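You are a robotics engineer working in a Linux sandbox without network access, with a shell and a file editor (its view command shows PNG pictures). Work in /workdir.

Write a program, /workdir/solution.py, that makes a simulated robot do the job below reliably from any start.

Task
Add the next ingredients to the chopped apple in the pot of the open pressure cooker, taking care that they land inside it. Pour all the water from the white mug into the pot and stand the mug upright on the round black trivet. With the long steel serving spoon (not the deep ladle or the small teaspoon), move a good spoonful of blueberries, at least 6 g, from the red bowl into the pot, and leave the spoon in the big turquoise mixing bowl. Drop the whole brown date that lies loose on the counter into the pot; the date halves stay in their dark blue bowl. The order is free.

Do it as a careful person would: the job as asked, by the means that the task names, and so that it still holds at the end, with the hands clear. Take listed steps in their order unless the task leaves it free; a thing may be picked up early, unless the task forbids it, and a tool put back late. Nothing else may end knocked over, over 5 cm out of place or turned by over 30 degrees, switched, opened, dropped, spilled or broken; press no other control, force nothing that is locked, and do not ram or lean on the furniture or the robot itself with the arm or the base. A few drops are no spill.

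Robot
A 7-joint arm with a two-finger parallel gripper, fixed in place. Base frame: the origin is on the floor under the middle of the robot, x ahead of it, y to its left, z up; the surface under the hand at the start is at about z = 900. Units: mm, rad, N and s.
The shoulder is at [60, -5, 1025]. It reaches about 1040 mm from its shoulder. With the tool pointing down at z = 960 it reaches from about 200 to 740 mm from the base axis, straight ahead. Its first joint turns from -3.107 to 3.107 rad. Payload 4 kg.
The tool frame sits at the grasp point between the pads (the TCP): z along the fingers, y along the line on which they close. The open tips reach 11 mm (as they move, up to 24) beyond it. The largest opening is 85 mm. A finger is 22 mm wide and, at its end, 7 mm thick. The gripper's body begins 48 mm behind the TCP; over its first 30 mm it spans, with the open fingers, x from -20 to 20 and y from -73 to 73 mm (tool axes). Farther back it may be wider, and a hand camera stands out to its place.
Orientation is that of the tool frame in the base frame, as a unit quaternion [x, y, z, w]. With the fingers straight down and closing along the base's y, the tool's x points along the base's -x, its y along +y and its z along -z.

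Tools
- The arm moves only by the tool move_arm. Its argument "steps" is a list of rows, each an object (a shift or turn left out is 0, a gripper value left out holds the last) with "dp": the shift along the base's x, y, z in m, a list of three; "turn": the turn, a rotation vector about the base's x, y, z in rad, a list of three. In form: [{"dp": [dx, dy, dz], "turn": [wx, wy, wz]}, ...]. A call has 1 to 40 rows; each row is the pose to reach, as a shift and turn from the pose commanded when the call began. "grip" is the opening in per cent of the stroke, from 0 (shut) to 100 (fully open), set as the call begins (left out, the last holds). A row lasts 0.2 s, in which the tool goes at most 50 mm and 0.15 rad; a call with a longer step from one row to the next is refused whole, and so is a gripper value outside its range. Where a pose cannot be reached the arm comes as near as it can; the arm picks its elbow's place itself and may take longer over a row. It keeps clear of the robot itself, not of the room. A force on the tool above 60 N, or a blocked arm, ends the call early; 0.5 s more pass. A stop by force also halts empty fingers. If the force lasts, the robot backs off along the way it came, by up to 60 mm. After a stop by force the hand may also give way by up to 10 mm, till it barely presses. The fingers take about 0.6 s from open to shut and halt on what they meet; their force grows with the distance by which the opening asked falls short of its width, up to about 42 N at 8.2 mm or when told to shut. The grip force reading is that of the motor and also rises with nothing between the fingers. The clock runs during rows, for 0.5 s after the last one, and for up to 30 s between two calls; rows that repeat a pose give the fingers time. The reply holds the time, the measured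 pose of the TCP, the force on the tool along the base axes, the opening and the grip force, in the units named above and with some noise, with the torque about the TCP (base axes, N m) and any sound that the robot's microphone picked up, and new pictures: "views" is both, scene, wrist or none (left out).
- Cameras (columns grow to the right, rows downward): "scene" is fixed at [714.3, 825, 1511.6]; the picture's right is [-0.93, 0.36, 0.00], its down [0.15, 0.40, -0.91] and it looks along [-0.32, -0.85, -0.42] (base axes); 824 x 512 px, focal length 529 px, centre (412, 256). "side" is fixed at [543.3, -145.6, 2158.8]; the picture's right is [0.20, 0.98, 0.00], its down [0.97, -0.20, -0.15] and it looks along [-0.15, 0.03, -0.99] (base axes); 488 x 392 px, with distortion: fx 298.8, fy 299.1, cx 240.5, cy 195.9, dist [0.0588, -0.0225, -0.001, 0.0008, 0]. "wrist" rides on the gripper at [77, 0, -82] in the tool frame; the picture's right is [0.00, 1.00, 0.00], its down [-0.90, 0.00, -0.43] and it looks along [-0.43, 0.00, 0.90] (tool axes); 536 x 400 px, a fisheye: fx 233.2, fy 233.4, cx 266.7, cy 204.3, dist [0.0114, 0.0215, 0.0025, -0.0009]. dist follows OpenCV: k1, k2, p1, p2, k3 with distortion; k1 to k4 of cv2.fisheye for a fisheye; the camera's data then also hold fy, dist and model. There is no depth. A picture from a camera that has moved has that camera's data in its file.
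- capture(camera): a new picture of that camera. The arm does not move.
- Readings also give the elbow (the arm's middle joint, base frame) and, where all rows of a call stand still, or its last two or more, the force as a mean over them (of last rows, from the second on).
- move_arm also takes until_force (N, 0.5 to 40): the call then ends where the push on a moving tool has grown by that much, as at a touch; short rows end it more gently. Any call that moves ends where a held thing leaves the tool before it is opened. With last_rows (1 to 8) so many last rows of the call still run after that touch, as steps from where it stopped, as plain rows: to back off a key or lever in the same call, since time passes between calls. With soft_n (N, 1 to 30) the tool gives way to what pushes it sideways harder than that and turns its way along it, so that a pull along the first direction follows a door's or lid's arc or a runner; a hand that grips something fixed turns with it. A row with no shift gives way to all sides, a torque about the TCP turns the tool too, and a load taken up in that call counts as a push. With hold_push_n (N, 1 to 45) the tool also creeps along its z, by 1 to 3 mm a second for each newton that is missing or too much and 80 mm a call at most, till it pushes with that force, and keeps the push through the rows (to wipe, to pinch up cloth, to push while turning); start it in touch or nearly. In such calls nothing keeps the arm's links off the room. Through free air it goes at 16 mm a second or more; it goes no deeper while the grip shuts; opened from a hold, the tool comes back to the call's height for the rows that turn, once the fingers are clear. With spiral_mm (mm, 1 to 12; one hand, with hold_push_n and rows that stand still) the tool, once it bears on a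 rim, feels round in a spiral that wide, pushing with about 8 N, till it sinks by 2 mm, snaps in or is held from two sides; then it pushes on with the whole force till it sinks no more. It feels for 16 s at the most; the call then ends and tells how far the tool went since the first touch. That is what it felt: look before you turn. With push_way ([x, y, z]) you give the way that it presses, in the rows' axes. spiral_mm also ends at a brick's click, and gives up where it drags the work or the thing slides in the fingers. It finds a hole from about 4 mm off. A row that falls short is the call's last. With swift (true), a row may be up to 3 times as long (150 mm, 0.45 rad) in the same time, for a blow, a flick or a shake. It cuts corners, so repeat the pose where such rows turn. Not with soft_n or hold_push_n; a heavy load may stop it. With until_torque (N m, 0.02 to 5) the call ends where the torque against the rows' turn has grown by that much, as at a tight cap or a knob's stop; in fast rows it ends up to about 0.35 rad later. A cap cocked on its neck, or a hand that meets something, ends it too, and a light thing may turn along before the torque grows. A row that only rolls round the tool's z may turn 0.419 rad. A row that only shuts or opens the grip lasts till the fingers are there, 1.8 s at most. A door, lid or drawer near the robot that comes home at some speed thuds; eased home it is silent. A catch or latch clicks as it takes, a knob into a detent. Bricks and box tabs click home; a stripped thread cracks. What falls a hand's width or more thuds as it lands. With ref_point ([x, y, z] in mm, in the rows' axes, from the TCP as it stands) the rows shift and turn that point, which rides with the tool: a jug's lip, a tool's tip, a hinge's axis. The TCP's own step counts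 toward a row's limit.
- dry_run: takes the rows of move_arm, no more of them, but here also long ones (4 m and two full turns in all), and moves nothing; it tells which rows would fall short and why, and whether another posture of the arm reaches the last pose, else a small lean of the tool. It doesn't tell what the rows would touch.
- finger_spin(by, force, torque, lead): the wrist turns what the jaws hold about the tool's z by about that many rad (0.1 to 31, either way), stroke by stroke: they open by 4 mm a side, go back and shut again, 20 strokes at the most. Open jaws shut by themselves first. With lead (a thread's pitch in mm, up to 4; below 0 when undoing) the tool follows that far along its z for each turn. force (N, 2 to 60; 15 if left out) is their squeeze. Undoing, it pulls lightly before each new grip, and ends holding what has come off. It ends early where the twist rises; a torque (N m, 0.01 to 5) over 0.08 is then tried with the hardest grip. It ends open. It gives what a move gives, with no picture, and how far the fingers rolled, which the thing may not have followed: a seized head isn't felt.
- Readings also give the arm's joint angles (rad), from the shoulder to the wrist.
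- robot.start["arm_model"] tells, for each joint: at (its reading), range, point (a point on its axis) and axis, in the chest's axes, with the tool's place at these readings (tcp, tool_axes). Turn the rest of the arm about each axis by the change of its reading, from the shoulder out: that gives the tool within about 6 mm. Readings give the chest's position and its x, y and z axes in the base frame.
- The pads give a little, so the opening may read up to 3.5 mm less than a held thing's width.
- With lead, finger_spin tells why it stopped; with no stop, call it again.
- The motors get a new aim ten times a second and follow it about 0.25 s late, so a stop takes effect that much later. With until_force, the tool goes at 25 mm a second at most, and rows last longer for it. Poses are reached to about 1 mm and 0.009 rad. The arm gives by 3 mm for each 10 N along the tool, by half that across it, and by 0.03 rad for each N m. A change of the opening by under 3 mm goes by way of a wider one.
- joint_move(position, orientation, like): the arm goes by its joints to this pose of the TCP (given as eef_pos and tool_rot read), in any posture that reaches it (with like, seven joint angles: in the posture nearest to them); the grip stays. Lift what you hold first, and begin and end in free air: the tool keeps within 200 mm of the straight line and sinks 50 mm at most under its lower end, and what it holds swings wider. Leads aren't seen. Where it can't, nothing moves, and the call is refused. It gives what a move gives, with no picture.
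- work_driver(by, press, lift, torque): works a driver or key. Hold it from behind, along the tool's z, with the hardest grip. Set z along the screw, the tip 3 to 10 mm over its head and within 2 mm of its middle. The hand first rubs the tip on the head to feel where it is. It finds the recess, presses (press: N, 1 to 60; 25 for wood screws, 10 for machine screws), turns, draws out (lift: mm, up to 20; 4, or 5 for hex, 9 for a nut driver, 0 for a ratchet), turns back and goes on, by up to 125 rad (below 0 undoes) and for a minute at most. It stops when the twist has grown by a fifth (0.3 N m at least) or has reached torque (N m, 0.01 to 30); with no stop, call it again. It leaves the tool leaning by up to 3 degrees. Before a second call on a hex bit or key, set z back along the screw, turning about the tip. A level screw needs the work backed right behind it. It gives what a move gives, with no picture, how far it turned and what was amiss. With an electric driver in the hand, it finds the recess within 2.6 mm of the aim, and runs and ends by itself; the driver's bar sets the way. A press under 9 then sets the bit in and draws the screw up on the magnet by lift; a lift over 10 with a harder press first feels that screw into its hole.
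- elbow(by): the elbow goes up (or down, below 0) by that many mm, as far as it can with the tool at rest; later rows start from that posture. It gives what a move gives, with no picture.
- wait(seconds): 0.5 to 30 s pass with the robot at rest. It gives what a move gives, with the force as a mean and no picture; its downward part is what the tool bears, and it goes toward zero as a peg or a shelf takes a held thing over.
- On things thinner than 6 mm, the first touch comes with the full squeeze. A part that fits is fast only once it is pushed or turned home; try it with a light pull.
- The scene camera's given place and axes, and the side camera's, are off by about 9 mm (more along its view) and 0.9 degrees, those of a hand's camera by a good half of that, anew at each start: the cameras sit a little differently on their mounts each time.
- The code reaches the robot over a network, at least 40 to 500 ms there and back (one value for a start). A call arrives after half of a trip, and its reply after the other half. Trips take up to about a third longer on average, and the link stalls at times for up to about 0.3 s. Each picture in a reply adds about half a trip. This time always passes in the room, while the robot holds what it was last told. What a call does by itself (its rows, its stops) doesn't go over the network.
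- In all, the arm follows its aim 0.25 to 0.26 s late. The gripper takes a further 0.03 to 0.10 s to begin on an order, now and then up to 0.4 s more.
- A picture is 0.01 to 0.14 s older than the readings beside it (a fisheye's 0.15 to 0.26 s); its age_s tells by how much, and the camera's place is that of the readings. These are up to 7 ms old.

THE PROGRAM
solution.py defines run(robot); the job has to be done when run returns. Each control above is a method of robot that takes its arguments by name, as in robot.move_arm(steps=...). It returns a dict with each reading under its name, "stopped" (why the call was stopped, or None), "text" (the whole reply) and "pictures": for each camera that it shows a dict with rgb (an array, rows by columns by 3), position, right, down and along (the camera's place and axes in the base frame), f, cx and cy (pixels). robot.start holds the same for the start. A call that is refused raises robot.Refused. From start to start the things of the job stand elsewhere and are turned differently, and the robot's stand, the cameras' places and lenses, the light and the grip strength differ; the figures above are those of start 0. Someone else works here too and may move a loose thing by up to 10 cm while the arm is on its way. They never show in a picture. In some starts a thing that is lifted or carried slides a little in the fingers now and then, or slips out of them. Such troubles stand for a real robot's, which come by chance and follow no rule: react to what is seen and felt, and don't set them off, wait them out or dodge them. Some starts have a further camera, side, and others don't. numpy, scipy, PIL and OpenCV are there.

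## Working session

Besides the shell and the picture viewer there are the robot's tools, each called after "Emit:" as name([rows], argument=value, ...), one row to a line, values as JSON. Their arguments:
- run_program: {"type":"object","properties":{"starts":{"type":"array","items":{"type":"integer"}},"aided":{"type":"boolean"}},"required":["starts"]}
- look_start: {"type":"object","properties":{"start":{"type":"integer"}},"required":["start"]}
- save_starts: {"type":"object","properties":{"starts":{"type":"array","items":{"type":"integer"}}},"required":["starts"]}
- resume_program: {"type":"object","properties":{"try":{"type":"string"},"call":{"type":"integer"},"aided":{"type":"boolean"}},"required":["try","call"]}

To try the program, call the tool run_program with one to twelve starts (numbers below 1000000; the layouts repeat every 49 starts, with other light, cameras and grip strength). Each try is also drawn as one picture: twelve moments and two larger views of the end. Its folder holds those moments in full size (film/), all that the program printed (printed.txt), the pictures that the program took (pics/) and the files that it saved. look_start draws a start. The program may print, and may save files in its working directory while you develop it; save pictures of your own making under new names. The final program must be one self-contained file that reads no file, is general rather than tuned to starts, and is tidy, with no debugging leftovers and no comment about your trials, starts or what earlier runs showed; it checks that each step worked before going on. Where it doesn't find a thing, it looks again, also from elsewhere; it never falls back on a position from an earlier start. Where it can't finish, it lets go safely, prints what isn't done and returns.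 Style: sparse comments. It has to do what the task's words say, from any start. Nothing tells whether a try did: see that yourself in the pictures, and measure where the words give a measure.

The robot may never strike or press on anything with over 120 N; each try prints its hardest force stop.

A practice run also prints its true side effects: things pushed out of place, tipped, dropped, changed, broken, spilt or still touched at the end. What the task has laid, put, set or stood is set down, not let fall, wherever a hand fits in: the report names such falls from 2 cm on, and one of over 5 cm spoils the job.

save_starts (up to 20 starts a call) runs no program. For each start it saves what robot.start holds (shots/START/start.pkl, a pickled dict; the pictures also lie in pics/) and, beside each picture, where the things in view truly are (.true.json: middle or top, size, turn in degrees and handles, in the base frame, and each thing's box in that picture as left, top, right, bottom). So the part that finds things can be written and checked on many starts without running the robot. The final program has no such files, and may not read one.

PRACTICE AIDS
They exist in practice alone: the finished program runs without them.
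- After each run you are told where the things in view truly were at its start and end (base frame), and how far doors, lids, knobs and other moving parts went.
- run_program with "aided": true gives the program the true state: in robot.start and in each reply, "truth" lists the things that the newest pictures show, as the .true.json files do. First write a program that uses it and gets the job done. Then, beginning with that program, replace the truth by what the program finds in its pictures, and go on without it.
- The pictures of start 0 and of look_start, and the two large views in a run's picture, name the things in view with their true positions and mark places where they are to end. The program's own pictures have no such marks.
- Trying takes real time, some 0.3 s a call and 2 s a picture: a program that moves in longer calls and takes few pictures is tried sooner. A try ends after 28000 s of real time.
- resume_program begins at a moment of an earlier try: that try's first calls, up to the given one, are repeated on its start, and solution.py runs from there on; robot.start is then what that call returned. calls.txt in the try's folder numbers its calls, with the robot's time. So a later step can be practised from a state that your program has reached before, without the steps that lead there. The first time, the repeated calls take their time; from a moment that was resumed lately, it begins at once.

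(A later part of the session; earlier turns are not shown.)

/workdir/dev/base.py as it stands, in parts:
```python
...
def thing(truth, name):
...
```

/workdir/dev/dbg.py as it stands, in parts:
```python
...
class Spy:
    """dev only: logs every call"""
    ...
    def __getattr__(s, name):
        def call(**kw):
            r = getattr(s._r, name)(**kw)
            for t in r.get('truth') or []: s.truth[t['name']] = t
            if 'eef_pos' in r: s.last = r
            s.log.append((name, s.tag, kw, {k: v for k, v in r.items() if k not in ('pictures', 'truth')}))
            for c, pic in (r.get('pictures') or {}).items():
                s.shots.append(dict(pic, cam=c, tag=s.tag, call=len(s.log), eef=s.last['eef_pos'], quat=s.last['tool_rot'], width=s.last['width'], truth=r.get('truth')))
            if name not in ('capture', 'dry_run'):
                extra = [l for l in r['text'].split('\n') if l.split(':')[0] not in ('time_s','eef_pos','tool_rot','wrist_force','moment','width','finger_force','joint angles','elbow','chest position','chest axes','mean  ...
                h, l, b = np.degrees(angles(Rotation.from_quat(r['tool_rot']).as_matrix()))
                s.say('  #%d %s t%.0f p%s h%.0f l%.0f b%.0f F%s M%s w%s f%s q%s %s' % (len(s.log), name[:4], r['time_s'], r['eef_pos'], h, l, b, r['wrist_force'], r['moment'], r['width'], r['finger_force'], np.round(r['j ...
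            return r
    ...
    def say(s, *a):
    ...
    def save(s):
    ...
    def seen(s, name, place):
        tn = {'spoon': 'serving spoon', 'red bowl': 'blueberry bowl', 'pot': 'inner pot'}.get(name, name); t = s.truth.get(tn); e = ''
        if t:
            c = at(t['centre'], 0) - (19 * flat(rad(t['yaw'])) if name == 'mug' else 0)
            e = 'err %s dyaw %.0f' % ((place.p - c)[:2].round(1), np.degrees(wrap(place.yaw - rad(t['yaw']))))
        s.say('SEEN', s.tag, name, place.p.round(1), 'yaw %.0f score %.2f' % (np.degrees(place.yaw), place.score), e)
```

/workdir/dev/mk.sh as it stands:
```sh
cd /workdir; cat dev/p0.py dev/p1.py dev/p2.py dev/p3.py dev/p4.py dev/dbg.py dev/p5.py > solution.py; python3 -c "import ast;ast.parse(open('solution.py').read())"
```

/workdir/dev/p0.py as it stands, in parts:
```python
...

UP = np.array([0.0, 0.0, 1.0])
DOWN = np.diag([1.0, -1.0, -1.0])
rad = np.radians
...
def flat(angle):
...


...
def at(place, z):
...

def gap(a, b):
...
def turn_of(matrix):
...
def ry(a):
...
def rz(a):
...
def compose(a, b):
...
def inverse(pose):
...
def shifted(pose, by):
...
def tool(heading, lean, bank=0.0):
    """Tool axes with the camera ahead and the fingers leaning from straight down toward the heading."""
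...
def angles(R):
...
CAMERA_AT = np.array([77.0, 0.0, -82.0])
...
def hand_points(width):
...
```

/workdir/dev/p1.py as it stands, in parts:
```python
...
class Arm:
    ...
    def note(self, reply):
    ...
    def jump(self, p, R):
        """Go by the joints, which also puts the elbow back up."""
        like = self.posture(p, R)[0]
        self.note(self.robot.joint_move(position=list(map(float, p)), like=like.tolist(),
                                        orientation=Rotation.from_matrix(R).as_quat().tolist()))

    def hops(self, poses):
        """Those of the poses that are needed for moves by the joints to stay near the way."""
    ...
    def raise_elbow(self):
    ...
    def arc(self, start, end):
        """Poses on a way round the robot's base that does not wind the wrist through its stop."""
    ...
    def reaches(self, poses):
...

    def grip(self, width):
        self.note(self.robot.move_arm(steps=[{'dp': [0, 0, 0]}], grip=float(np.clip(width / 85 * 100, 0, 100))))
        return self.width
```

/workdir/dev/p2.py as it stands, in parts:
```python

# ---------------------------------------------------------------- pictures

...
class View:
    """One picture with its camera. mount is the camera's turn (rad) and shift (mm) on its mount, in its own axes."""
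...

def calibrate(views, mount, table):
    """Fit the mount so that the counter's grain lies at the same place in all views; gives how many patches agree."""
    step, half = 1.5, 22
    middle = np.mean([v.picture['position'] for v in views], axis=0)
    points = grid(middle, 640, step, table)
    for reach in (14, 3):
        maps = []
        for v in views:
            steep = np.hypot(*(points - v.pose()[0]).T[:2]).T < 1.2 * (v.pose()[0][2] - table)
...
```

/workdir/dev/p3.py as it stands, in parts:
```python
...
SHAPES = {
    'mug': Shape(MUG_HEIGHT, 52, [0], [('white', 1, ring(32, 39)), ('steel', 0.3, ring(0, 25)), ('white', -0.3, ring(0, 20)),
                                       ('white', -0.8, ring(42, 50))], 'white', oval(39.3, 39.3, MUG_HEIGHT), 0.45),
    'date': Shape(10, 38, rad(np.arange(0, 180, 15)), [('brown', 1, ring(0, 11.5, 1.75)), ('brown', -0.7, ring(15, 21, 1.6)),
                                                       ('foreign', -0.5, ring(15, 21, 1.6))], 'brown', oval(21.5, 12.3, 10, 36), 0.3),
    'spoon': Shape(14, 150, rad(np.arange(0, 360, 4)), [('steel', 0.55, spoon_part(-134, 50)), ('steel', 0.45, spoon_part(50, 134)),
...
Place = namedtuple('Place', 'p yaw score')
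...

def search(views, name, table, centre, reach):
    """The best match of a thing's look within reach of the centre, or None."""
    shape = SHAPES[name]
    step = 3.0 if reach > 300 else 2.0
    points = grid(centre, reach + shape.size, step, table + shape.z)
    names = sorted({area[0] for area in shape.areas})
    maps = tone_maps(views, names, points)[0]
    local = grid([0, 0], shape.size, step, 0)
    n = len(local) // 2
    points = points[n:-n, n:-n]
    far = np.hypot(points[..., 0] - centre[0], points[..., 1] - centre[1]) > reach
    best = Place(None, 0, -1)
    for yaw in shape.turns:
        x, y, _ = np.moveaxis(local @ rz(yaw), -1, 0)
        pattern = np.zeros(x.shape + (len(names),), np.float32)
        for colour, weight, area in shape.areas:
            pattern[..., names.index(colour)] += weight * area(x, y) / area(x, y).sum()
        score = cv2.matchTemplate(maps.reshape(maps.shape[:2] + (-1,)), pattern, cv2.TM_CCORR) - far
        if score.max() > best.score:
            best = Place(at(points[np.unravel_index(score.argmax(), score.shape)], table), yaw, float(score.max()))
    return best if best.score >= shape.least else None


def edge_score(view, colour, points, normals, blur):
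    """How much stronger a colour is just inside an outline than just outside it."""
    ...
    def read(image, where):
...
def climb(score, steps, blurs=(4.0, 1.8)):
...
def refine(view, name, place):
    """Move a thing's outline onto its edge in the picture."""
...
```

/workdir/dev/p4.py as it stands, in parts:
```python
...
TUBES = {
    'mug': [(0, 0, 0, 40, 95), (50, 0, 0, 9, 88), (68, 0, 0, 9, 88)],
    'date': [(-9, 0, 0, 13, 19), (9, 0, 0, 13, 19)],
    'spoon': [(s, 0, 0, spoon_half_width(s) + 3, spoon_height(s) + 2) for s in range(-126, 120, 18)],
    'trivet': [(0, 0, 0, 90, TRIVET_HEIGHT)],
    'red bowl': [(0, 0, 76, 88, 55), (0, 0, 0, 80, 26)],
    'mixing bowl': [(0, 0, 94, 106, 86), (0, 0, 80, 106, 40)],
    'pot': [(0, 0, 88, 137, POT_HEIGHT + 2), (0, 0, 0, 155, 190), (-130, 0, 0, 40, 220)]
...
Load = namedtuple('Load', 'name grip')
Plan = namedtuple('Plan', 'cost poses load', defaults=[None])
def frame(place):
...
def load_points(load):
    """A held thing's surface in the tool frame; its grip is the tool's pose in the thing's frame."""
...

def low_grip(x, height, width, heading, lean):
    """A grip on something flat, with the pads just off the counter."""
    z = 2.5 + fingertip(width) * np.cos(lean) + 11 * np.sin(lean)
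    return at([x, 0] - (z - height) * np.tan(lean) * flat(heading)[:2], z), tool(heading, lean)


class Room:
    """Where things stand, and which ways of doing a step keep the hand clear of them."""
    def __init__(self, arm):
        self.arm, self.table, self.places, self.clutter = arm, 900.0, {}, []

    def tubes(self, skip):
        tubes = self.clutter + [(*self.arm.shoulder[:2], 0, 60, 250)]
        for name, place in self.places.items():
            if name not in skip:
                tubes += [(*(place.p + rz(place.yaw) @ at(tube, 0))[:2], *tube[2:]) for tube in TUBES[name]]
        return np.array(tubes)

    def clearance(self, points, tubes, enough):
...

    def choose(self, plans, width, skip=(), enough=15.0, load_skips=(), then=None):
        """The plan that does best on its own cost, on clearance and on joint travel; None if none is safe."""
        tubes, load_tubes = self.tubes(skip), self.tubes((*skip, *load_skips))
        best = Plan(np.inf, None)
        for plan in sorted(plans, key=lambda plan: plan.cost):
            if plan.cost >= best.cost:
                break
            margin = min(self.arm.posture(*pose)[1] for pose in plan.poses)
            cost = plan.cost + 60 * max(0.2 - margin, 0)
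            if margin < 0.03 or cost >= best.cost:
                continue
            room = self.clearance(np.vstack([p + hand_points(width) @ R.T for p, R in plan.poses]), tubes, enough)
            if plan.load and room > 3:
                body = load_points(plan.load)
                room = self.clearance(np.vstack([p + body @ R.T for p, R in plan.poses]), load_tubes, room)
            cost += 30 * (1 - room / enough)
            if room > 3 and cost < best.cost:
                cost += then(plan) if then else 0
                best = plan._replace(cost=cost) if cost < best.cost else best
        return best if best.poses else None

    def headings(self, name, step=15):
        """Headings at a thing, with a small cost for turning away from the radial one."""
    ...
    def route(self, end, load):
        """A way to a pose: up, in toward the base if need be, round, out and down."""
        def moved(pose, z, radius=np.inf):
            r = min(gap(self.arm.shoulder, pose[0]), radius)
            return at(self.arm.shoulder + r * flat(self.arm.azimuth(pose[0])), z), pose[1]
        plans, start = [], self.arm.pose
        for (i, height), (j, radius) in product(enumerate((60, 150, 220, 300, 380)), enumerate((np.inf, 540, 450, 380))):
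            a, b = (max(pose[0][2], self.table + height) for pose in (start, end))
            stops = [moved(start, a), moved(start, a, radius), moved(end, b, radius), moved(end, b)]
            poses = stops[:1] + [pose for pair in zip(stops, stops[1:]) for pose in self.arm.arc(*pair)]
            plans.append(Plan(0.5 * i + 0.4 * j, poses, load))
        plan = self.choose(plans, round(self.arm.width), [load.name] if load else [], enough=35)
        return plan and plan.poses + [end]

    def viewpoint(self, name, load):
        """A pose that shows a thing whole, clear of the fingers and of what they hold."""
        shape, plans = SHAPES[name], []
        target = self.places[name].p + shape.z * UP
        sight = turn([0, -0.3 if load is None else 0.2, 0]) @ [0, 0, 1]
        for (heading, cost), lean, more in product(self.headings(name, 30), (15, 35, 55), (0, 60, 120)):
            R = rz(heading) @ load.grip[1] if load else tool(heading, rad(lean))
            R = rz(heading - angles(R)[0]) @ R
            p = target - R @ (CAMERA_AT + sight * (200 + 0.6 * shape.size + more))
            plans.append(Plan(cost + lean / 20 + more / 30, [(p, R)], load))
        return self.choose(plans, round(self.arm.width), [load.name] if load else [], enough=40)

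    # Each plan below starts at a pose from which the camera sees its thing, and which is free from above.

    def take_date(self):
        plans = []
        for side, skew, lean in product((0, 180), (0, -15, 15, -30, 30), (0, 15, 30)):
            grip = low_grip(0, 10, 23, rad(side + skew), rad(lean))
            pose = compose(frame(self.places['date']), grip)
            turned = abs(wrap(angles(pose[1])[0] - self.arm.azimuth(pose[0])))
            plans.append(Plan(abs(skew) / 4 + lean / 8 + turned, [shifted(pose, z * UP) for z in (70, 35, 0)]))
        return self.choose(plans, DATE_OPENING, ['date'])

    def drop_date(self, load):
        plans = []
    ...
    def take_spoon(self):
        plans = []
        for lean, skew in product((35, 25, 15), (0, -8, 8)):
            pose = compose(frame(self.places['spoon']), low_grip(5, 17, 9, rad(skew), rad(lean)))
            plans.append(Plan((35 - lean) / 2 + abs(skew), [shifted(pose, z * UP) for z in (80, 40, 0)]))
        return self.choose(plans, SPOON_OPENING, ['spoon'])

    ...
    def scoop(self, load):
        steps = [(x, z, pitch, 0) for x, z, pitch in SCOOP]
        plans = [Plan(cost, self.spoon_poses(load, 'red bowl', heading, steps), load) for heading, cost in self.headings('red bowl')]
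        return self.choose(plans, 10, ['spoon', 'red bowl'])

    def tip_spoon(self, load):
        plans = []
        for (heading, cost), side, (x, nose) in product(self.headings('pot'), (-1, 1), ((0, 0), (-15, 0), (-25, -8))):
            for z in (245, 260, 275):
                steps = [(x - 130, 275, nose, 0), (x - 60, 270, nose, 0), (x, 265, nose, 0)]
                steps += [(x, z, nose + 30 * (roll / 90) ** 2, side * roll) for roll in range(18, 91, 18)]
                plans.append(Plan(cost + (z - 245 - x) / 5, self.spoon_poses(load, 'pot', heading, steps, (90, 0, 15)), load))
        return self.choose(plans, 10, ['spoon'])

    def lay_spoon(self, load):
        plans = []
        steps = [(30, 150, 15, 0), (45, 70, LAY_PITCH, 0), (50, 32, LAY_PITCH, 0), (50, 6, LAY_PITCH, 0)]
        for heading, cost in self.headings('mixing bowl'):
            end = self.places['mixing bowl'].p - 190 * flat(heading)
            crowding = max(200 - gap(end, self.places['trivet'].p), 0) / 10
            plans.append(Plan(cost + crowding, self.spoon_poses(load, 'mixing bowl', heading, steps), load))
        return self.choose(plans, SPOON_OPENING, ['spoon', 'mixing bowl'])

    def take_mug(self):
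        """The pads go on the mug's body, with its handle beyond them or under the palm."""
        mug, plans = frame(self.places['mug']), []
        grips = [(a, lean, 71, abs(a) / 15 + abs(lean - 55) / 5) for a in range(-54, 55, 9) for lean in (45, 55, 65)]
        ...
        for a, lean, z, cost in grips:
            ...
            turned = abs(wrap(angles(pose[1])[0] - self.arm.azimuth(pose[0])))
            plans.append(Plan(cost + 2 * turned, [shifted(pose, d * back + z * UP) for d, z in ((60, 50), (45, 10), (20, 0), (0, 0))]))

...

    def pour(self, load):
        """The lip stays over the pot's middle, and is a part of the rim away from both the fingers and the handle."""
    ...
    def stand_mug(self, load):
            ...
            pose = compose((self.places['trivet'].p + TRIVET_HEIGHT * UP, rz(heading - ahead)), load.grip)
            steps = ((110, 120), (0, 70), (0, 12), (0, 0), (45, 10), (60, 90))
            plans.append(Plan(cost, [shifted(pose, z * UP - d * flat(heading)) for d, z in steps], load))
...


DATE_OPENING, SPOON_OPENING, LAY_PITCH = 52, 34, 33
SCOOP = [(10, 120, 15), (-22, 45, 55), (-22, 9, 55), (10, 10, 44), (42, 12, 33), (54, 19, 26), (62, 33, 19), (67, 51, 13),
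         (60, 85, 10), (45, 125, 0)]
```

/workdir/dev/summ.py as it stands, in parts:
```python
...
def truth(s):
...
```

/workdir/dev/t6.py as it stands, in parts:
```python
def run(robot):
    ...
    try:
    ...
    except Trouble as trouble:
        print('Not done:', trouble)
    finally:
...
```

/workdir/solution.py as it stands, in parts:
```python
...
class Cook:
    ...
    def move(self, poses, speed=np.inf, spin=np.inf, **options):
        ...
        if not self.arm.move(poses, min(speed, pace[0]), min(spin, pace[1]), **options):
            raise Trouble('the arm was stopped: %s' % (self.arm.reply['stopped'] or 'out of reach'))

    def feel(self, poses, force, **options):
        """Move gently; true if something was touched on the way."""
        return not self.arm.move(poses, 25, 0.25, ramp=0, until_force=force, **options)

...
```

```bash
cd /workdir; python3 - <<'E'
import re
s=open('dev/p0.py').read()
s=s.replace("UP = np.array","COUNTER = 900.0\nUP = np.array")
open('dev/p0.py','w').write(s)

s=open('dev/p2.py').read()
s=s.replace("def calibrate(views, mount, table):","def calibrate(views, mount):")
a=s.index("def calibrate"); s=s[:a]+s[a:].replace("table","COUNTER")
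open('dev/p2.py','w').write(s)

s=open('dev/p3.py').read()
s=s.replace("def search(views, name, table, centre, reach):","def search(views, name, centre, reach):")
s=s.replace('''"""The best match of a thing's look within reach of the centre, or None."""''','''"""The best match of a thing's look within reach of the centre and standing at its height, or None."""''')
s=s.replace("step, table + shape.z)","step, centre[2] + shape.z)").replace("score.shape)], table), yaw","score.shape)], centre[2]), yaw")
open('dev/p3.py','w').write(s)

s=open('dev/p4.py').read()
s=s.replace("self.arm, self.table, self.places, self.clutter = arm, 900.0, {}, []","self.arm, self.places, self.clutter = arm, {}, []")
s=s.replace("self.table","COUNTER")
s=s.replace("""                tubes += [(*(place.p + rz(place.yaw) @ at(tube, 0))[:2], *tube[2:]) for tube in TUBES[name]]""",
"""                for x, y, inner, outer, top in TUBES[name]:
                    x, y, top = place.p + rz(place.yaw) @ [x, y, top - COUNTER]
                    tubes.append((x, y, inner, outer, top))""")
s=s.replace("enough=15.0, load_skips=(), then=None","enough=15.0, then=None").replace("tubes, load_tubes = self.tubes(skip), self.tubes((*skip, *load_skips))","tubes = self.tubes(skip)")
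s=s.replace("""            room = self.clearance(np.vstack([p + hand_points(width) @ R.T for p, R in plan.poses]), tubes, enough)
            if plan.load and room > 3:
                body = load_points(plan.load)
                room = self.clearance(np.vstack([p + body @ R.T for p, R in plan.poses]), load_tubes, room)
""","""            body = np.vstack([hand_points(width)] + ([load_points(plan.load)] if plan.load else []))
            room = self.clearance(np.vstack([p + body @ R.T for p, R in plan.poses]), tubes, enough)
""")
a=s.index("    def viewpoint("); b=s.index("    # Each plan below")
s=s[:a]+'''    def viewpoint(self, name, load):
        """A pose that shows a thing, clear of the fingers and of what they hold."""
        shape, plans = SHAPES[name], []
        target = self.places[name].p + shape.z * UP
        leans = [angles(load.grip[1])[1]] if load and load.name != 'date' else rad([15, 35, 55])
        for (heading, cost), lean, more in product(self.headings(name, 30), leans, (0, 60, 120)):
            R = tool(heading, lean)
            sight = [0.0, 0, 1] if load else [-0.3, 0, 0.95]
            p = target - R @ (CAMERA_AT + np.multiply(sight, 200 + 0.6 * shape.size + more + (70 if load else 0)))
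            plans.append(Plan(cost + 3 * lean + more / 30, [(p, R)], load))
        return self.choose(plans, round(self.arm.width), enough=40)

'''+s[b:]
s=s.replace("round(self.arm.width), [load.name] if load else [], enough=35","round(self.arm.width), enough=35")
s=s.replace("return self.choose(plans, DATE_OPENING, ['date'])\n\n    def take_spoon","return self.choose(plans, DATE_OPENING)\n\n    def take_spoon")
s=s.replace("10, ['spoon', 'red bowl'])","10, ['red bowl'])").replace("return self.choose(plans, 10, ['spoon'])","return self.choose(plans, 10)").replace("['spoon', 'mixing bowl']","['mixing bowl']")
s=s.replace("((60, 50), (45, 10), (20, 0), (0, 0))","((60, 50), (42, 6), (0, 0))")
s=s.replace("steps = ((110, 120), (0, 70), (0, 12), (0, 0), (45, 10), (60, 90))","steps = ((250, 90), (60, 60), (0, 40), (0, 12), (0, 0))")
s=s.replace("for lean, skew in product((35, 25, 15), (0, -8, 8)):","for lean, skew in product((35, 30, 25, 20), (0, -8, 8)):")
s=s.replace("""SCOOP = [(10, 120, 15), (-22, 45, 55), (-22, 9, 55), (10, 10, 44), (42, 12, 33), (54, 19, 26), (62, 33, 19), (67, 51, 13),
         (60, 85, 10), (45, 125, 0)]""","""SCOOP = [(45, 110, 0), (40, 70, 8), (20, 45, 30), (-25, 35, 58), (-28, 9, 58), (5, 8, 44), (40, 9, 31), (54, 12, 26), (62, 22, 21),
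         (68, 34, 15), (73, 48, 9), (62, 68, 0), (45, 100, 0)]""")
s=s.replace('''def low_grip(''','''def refit(view, load, pose):
    """The grip as a picture shows it, for a thing that may have slid or turned between the pads."""
    shape = SHAPES[load.name]
    points, normals = shape.edge

    def grip(x):
        return compose(load.grip, (np.array([x[0], 0, x[1]]), ry(x[2] / 100)))

    def score(x, blur):
        p, R = compose(pose, inverse(grip(x)))
        return edge_score(view, shape.edge_tone, p + points @ R.T, normals @ R.T, blur) - 2e-4 * x @ x
    x, best = climb(score, [3.0] * 3, (8.0, 4.0, 1.8))
    return load._replace(grip=grip(x)), best, x


def low_grip(''')
open('dev/p4.py','w').write(s)
E
cat > dev/p5.py <<'E'


# ---------------------------------------------------------------- the job

class Trouble(Exception):
    pass


def need(value, trouble):
    if not value:
        raise Trouble(trouble)
    return value


# opening before and after the grasp, and the widths that tell that the thing is held
Grasp = namedtuple('Grasp', 'opening squeeze least most')
GRASPS = {'date': Grasp(DATE_OPENING, 15, 17, 34), 'spoon': Grasp(SPOON_OPENING, 0, 5, 22), 'mug': Grasp(85, 0, 68, 83)}


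class Cook:
    def __init__(self, robot):
        self.robot, self.arm = robot, Arm(robot)
        self.room = Room(self.arm)
        self.mount = np.zeros(6)
        self.load, self.filled, self.way_in = None, False, []

    # moving

    def check(self, free=True):
        if self.load:
            if not free:
                self.arm.wait(0.6)
            name, grasp = self.load.name, GRASPS[self.load.name]
            if not grasp.least < self.arm.width < grasp.most:
                self.room.places[name] = Place(at(self.arm.p, COUNTER), 0, 0)
                self.load, self.filled = None, False
                raise Trouble('the %s slipped out' % name)
        need(free, 'the arm was stopped')

    def move(self, poses, speed=120.0, spin=0.45, **options):
        self.check(self.arm.move(poses, speed, spin, **options))

    def feel(self, poses, force=2.5):
        """Move gently; true if something was touched on the way."""
        free = self.arm.move(poses, 25, 0.25, ramp=0, until_force=force)
        if not free:
            self.arm.wait(0.6)
        self.check()
        return not free

    def travel(self, pose, then=()):
        poses = need(self.room.route(pose, self.load), 'there is no free way')
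        if self.filled and self.arm.reaches(poses + list(then)):
            return self.move(poses, hold=1)
        if poses[0][0][2] > self.arm.p[2] + 2:
            self.move(poses[:1])
        self.arm.raise_elbow()
        for hop in self.arm.hops(poses[:-1]):
            self.check(self.arm.jump(*hop))
        self.move([pose], hold=1)

    def back_out(self):
        """Return along the way by which the hand came to a thing."""
        poses, self.way_in = self.way_in, []
        if poses:
            away = [np.linalg.norm(p - self.arm.p) + 100 * np.linalg.norm(turn_of(R @ self.arm.R.T)) for p, R in poses]
            self.move(poses[max(np.argmin(away) - 1, 0)::-1], 90)

    # looking

    def picture(self, masked=True):
        held = [load_points(self.load)] if self.load and masked else []
        return View(self.robot.capture(camera='wrist')['pictures']['wrist'], self.mount, self.arm.width, held)

    def sweep(self, stops):
        views = []
        for azimuth, radius, height, heading, lean in stops:
            pose = at(self.arm.shoulder + radius * flat(rad(azimuth)), COUNTER + height), tool(rad(azimuth + heading), rad(lean))
            self.check(self.arm.jump(*pose))
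            self.arm.wait(0.5)
            views.append(self.picture())
        return views

    def survey(self):
        base = at(self.arm.shoulder, COUNTER)
        views = self.sweep([(a, 400, 350, 0, 50) for a in (-45, 0, 45)] + [(a, 400, 350, 0, 20) for a in (60, 25, -10, -45, -80)])
        pot = need(search(views, 'pot', base, 950), 'the pot was not found')
        a = np.degrees(self.arm.azimuth(pot.p))
        views += self.sweep([(a - 45, 450, 250, 75, 15), (a - 25, 360, 250, 0, 0), (a - 30, 420, 250, -75, 15)])
        inliers = calibrate(views, self.mount)
        self.robot.say('calib', inliers, self.mount.round(3))
        for name in SHAPES:
            place = search(views, name, base, 950 if name == 'pot' else 800)
            if place:
                self.room.places[name] = self.oriented(views, name, place)
                self.robot.seen(name, self.room.places[name])

    def oriented(self, views, name, place):
        finder = {'mug': mug_handle, 'pot': cooker_lid}.get(name)
        return finder(views, place)[0] if finder else place

    def find(self, name):
        self.robot.tag = 'find ' + name
        self.travel(need(self.room.viewpoint(name, self.load), 'the %s cannot be viewed' % name).poses[0])
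        view = self.picture()
        place = need(search([view], name, self.room.places[name].p, 140), 'the %s was not found' % name)
        self.room.places[name] = self.oriented([view], name, refine(view, name, place))
        self.robot.seen(name, self.room.places[name])

    def confirm(self, name):
        old = self.room.places[name]
        new = refine(self.picture(), name, old)
        self.robot.seen(name, new)
        return new if new.score > 0.3 and gap(new.p, old.p) < 8 else None

    def look_at_load(self):
        if self.load.name != 'date':
            load, score, x = refit(self.picture(masked=False), self.load, self.arm.pose)
            self.robot.held(self.load, self.arm.pose, score, x)

    def approach(self, name, planner):
        """Go to the start of a plan for a thing and look again from there; gives the plan's poses."""
        self.robot.tag = 'near ' + name
        for attempt in range(3):
            if attempt or not self.load:
                self.find(name)
            poses = need(planner(), 'there is no room at the ' + name).poses
            self.travel(poses[0], poses[1:])
            place = self.confirm(name)
            if place:
                change = compose(frame(place), inverse(frame(self.room.places[name])))
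                self.room.places[name] = place
                self.way_in = [compose(change, pose) for pose in poses]
                return self.way_in
        raise Trouble('the %s is not where it was' % name)

    # handling

    def take(self, name):
        grasp = GRASPS[name]
        self.arm.grip(grasp.opening)
        poses = self.approach(name, getattr(self.room, 'take_' + name))
        self.robot.tag = 'take ' + name
        for pose in poses[1:]:
            self.feel([pose])
            need(self.confirm(name), 'the %s was moved' % name)
            need(np.linalg.norm(self.arm.p - pose[0]) < 4, 'something is in the way at the ' + name)
        need(grasp.least < self.arm.grip(grasp.squeeze) < grasp.most, 'the %s was missed' % name)
        p, R = compose(inverse(frame(self.room.places.pop(name))), self.arm.pose)
        heading, lean, _ = angles(R)
        heading *= name == 'mug'
        self.load = Load(name, (at(flat(heading) * (p @ flat(heading)), p[2]), tool(heading, lean)))
        self.filled, self.way_in = name == 'mug', []
        self.move([shifted(self.arm.pose, 40 * UP)], 60, hold=1)
        self.look_at_load()

    def release(self):
        self.arm.grip(GRASPS[self.load.name].opening)
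        self.load = None

    def drop_date(self):
        poses = self.approach('pot', lambda: self.room.drop_date(self.load))
        self.robot.tag = 'drop'
        self.move(poses[1:], hold=1)
        self.release()
        self.back_out()
        self.picture()

    def spoon_berries(self):
        poses = self.approach('red bowl', lambda: self.room.scoop(self.load))
        self.robot.tag = 'scoop'
        self.look_at_load()
        self.move(poses[1:4], 80)
        self.move(poses[4:5], 30)
        self.move(poses[5:], 45, 0.4, hold=1)
        self.filled, self.way_in = True, []
        self.look_at_load()
        poses = self.approach('pot', lambda: self.room.tip_spoon(self.load))
        self.robot.tag = 'tip'
        self.look_at_load()
        self.move(poses[1:3], 80)
        self.move(poses[3:], 80, 0.35, hold=4)
        self.filled = False
        self.look_at_load()
        self.back_out()
        self.look_at_load()

    def lay_spoon(self):
        poses = self.approach('mixing bowl', lambda: self.room.lay_spoon(self.load))
        self.robot.tag = 'lay'
        self.look_at_load()
        self.move(poses[1:-1], 80)
        self.feel(poses[-1:])
        self.release()
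        self.way_in = []
        self.move([shifted(self.arm.pose, 90 * UP)], 80)
        self.picture()

    def pour_water(self):
        poses = self.approach('pot', lambda: self.room.pour(self.load))
        self.robot.tag = 'pour'
        self.look_at_load()
        self.move(poses[1:3], 80, 0.3, hold=5)
        self.move(poses[3:], 80, 0.18, hold=12)
        self.filled = False
        self.look_at_load()
        self.back_out()

    def stand_mug(self):
        poses = self.approach('trivet', lambda: self.room.stand_mug(self.load))
        self.robot.tag = 'stand'
        self.look_at_load()
        self.move(poses[1:-1], 100)
        self.picture()
        need(self.feel([shifted(poses[-1], -8 * UP)], 3), 'the mug did not meet the trivet')
        self.release()
        self.way_in = []
        back = -flat(angles(self.arm.R)[0])
        self.move([shifted(self.arm.pose, d * back + z * UP) for d, z in ((42, 8), (60, 90))], 60)
        self.picture()

    def attempt(self, name, step):
        for _ in range(4):
            try:
                if not self.load:
                    self.take(name)
                return step()
            except Trouble as trouble:
                print('Trouble:', trouble)
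                self.robot.say('TROUBLE', trouble)
                self.picture()
                if not self.load:
                    self.arm.grip(GRASPS[name].opening)
                self.back_out()
        raise Trouble('gave up')


def run(robot):
    robot = Spy(robot)
    try:
        cook = Cook(robot)
        cook.survey()
        for name, step in [('date', cook.drop_date), ('spoon', cook.spoon_berries), ('spoon', cook.lay_spoon),
                           ('mug', cook.pour_water), ('mug', cook.stand_mug)]:
            cook.attempt(name, step)
    except Trouble as trouble:
        print('Not done:', trouble)
    finally:
        robot.save()
E
python3 - <<'E'
s=open('/workdir/dev/p1.py').read()
s=s.replace('''        self.note(self.robot.joint_move(position=list(map(float, p)), like=like.tolist(),
                                        orientation=Rotation.from_matrix(R).as_quat().tolist()))
''','''        try:
            reply = self.note(self.robot.joint_move(position=list(map(float, p)), like=like.tolist(),
                                                    orientation=Rotation.from_matrix(R).as_quat().tolist()))
        except self.robot.Refused:
            return self.move(self.arc(self.pose, (p, R)))
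        return not reply['stopped']
''')
s=s.replace('''    def grip(self''','''    def wait(self, seconds):
        return self.note(self.robot.wait(seconds=seconds))

    def grip(self''')
open('/workdir/dev/p1.py','w').write(s)
s=open('/workdir/dev/dbg.py').read()
s=s.replace("            r = getattr(s._r, name)(**kw)\n","""            try: r = getattr(s._r, name)(**kw)
            except s.Refused as e: s.say('REFUSED', name, e); raise
""")
s=s.replace("            if name not in ('capture', 'dry_run'):","            if name == 'dry_run': s.say('  dry', r['text'])\n            if name not in ('capture', 'dry_run'):")
s+='''    def held(s, load, pose, score, x):
        t = s.truth.get({'spoon': 'serving spoon'}.get(load.name, load.name)); e = ''
        p, R = compose(pose, inverse(load.grip)); s.shots[-1]['grip'] = tuple(load.grip); s.shots[-1]['load'] = load.name
        if t:
            c = p + R @ ([19, 0, 47.5] if load.name == 'mug' else [0, 0, 10.8])
            e = 'true-model (tool) %s dtilt %.0f' % (((np.array(t['centre']) - c) @ pose[1]).round(1), t['tilt'] - np.degrees(np.arccos(R[2, 2])))
        s.say('HELD', s.tag, load.name, 'score %.2f' % score, np.round(x, 1), e)
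'''
open('/workdir/dev/dbg.py','w').write(s)
E
sh dev/mk.sh
```

```text
(no output)
```

Emit:
run_program(starts=[0,4], aided=true)

```text
start 0: the program ran to its end; ended at 279 s after 145 calls; force stops 0; side effects: none; picture: runs/012_start0/film.png
truly, at the start (base frame, mm): mug middle [292.0, -472.0, 947.0], turned -175.0 degrees; inner pot middle [782.0, -150.0, 1056.0], turned -57.0 degrees; trivet middle [390.0, -30.0, 909.0], turned -90.0 degrees; serving spoon middle [270.0, -250.0, 911.0], turned -90.0 degrees; blueberry bowl middle [493.0, 284.0, 928.0], turned -93.0 degrees; mixing bowl middle [280.0, 140.0, 943.0], turned -90.0 degrees; date middle [344.0, -203.0, 910.0], turned 154.0 degrees; pressure key middle [659.0, -186.0, 1053.0], slid to -0.0 (shut 0.0, open 2.0); steam key middle [659.0, -186.0, 1032.0], slid to -0.0 (shut 0.0, open 2.0); stop key middle [659.0, -186.0, 1004.0], slid to -0.0 (shut 0.0, open 2.0); spatula middle [567.0, -35.0, 927.0], turned 64.0 degrees; apple piece middle [715.0, -126.0, 1047.0], turned -58.0 degrees; apple piece middle [717.0, -178.0, 1040.0], turned 76.0 degrees; apple piece middle [735.0, -176.0, 1057.0], turned 129.0 degrees; minutes dial middle [669.0, -225.0, 976.0], turned to 0.0 degrees (shut 0.0, open 270.0); apple piece middle [741.0, -105.0, 1031.0], turned -137.0 degrees
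truly, at the end (base frame, mm): mug middle [406.0, -16.0, 965.0], turned 28.0 degrees; inner pot middle [782.0, -150.0, 1056.0], turned -57.0 degrees; trivet middle [390.0, -30.0, 909.0], turned -90.0 degrees; serving spoon middle [211.0, 136.0, 971.0], turned 3.0 degrees; blueberry bowl middle [493.0, 284.0, 928.0], turned -93.0 degrees; mixing bowl middle [280.0, 140.0, 943.0], turned -90.0 degrees; date middle [797.0, -151.0, 1062.0], turned -149.0 degrees; spatula middle [567.0, -35.0, 927.0], turned 64.0 degrees; pressure key middle [659.0, -186.0, 1053.0], slid to -0.0 (shut 0.0, open 2.0); steam key middle [659.0, -186.0, 1032.0], slid to -0.0 (shut 0.0, open 2.0); stop key middle [659.0, -186.0, 1004.0], slid to -0.0 (shut 0.0, open 2.0); minutes dial middle [669.0, -225.0, 976.0], turned to 0.0 degrees (shut 0.0, open 270.0); apple piece middle [715.0, -126.0, 1047.0], turned -58.0 degrees; date bowl middle [643.0, 92.0, 919.0], turned -90.0 degrees; date half middle [653.0, 73.0, 912.0], turned 0.0 degrees; apple piece middle [717.0, -178.0, 1040.0], turned 75.0 degrees
truly, parts that move: pressure key slides from 0 (shut) to 2 (open) mm: -0 at the start, -0 to -0 on the way, -0 at the end; steam key slides from 0 (shut) to 2 (open) mm: -0 at the start, -0 to -0 on the way, -0 at the end; stop key slides from 0 (shut) to 2 (open) mm: -0 at the start, -0 to -0 on the way, -0 at the end; minutes dial turns from 0 (shut) to 270 (open) degrees: 0 at the start, 0 to 0 on the way, 0 at the end; warm key slides from 0 (shut) to 2 (open) mm: -0 at the start, -0 to -0 on the way, -0 at the end; simmer key slides from 0 (shut) to 2 (open) mm: -0 at the start, -0 to -0 on the way, -0 at the end; start key slides from 0 (shut) to 2 (open) mm: -0 at the start, -0 to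 -0 on the way, -0 at the end; dial turns from 0 (shut) to 355 (open) degrees: 0 at the start, 0 to 0 on the way, 0 at the end

start 4: the program ran to its end; ended at 321 s after 167 calls; force stops 0; side effects: none; picture: runs/012_start4/film.png
truly, at the start (base frame, mm): mug middle [477.0, -421.0, 947.0], turned 109.0 degrees; inner pot middle [832.0, -150.0, 1056.0], turned -57.0 degrees; trivet middle [440.0, -30.0, 909.0], turned -90.0 degrees; serving spoon middle [304.0, -277.0, 911.0], turned 71.0 degrees; blueberry bowl middle [574.0, 294.0, 928.0], turned -16.0 degrees; mixing bowl middle [330.0, 140.0, 943.0], turned -90.0 degrees; date middle [417.0, -282.0, 910.0], turned 139.0 degrees; spatula middle [617.0, -35.0, 927.0], turned 64.0 degrees; pressure key middle [709.0, -186.0, 1053.0], slid to -0.0 (shut 0.0, open 2.0); steam key middle [709.0, -186.0, 1032.0], slid to -0.0 (shut 0.0, open 2.0); stop key middle [709.0, -186.0, 1004.0], slid to -0.0 (shut 0.0, open 2.0); minutes dial middle [719.0, -225.0, 976.0], turned to 0.0 degrees (shut 0.0, open 270.0); apple piece middle [785.0, -176.0, 1057.0], turned 129.0 degrees; apple piece middle [802.0, -95.0, 1050.0], turned -147.0 degrees; apple piece middle [801.0, -144.0, 1055.0], turned -113.0 degrees; apple piece middle [796.0, -199.0, 1041.0], turned 93.0 degrees
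truly, at the end (base frame, mm): mug middle [428.0, -40.0, 965.0], turned -139.0 degrees; inner pot middle [832.0, -150.0, 1056.0], turned -57.0 degrees; trivet middle [440.0, -30.0, 909.0], turned -90.0 degrees; serving spoon middle [260.0, 125.0, 971.0], turned 13.0 degrees; blueberry bowl middle [574.0, 294.0, 928.0], turned -16.0 degrees; mixing bowl middle [330.0, 140.0, 943.0], turned -90.0 degrees; date middle [868.0, -154.0, 1059.0], turned 14.0 degrees; spatula middle [617.0, -35.0, 927.0], turned 64.0 degrees; pressure key middle [709.0, -186.0, 1053.0], slid to -0.0 (shut 0.0, open 2.0); steam key middle [709.0, -186.0, 1032.0], slid to -0.0 (shut 0.0, open 2.0); stop key middle [709.0, -186.0, 1004.0], slid to -0.0 (shut 0.0, open 2.0); minutes dial middle [719.0, -225.0, 976.0], turned to 0.0 degrees (shut 0.0, open 270.0); date bowl middle [693.0, 92.0, 919.0], turned -90.0 degrees; date half middle [703.0, 73.0, 912.0], turned 0.0 degrees; date half middle [703.0, 107.0, 912.0], turned 26.0 degrees; simmer key middle [751.0, -249.0, 1053.0], slid to -0.0 (shut 0.0, open 2.0)
truly, parts that move: pressure key slides from 0 (shut) to 2 (open) mm: -0 at the start, -0 to -0 on the way, -0 at the end; steam key slides from 0 (shut) to 2 (open) mm: -0 at the start, -0 to -0 on the way, -0 at the end; stop key slides from 0 (shut) to 2 (open) mm: -0 at the start, -0 to -0 on the way, -0 at the end; minutes dial turns from 0 (shut) to 270 (open) degrees: 0 at the start, 0 to 0 on the way, 0 at the end; simmer key slides from 0 (shut) to 2 (open) mm: -0 at the start, -0 to -0 on the way, -0 at the end; dial turns from 0 (shut) to 355 (open) degrees: 0 at the start, 0 to 0 on the way, 0 at the end; warm key slides from 0 (shut) to 2 (open) mm: -0 at the start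, -0 to -0 on the way, -0 at the end; start key slides from 0 (shut) to 2 (open) mm: -0 at the start, -0 to -0 on the way, -0 at the end
Trouble: the spoon was moved
```

```bash
cd /workdir; ls; ls dev; wc -l dev/p*.py
```

```text
dev
pics
runs
shots
solution.py
start0
v
acc.pkl
base.py
c1.py
c10.py
c2.py
c3.py
c4.py
c5.py
c6.py
c7.py
c8.py
c9.py
dbg.py
g.py
lg.sh
m5.pkl
mk.sh
mont.py
mounts.pkl
off.py
p0.py
p1.py
p2.py
p3.py
p4.py
p5.py
s2.py
sh.py
summ.py
t1.py
t2.py
t3.py
t4.py
t5.py
t6.py
zoom.py
  117 dev/p0.py
  113 dev/p1.py
  142 dev/p2.py
  170 dev/p3.py
  225 dev/p4.py
  249 dev/p5.py
 1016 total
```

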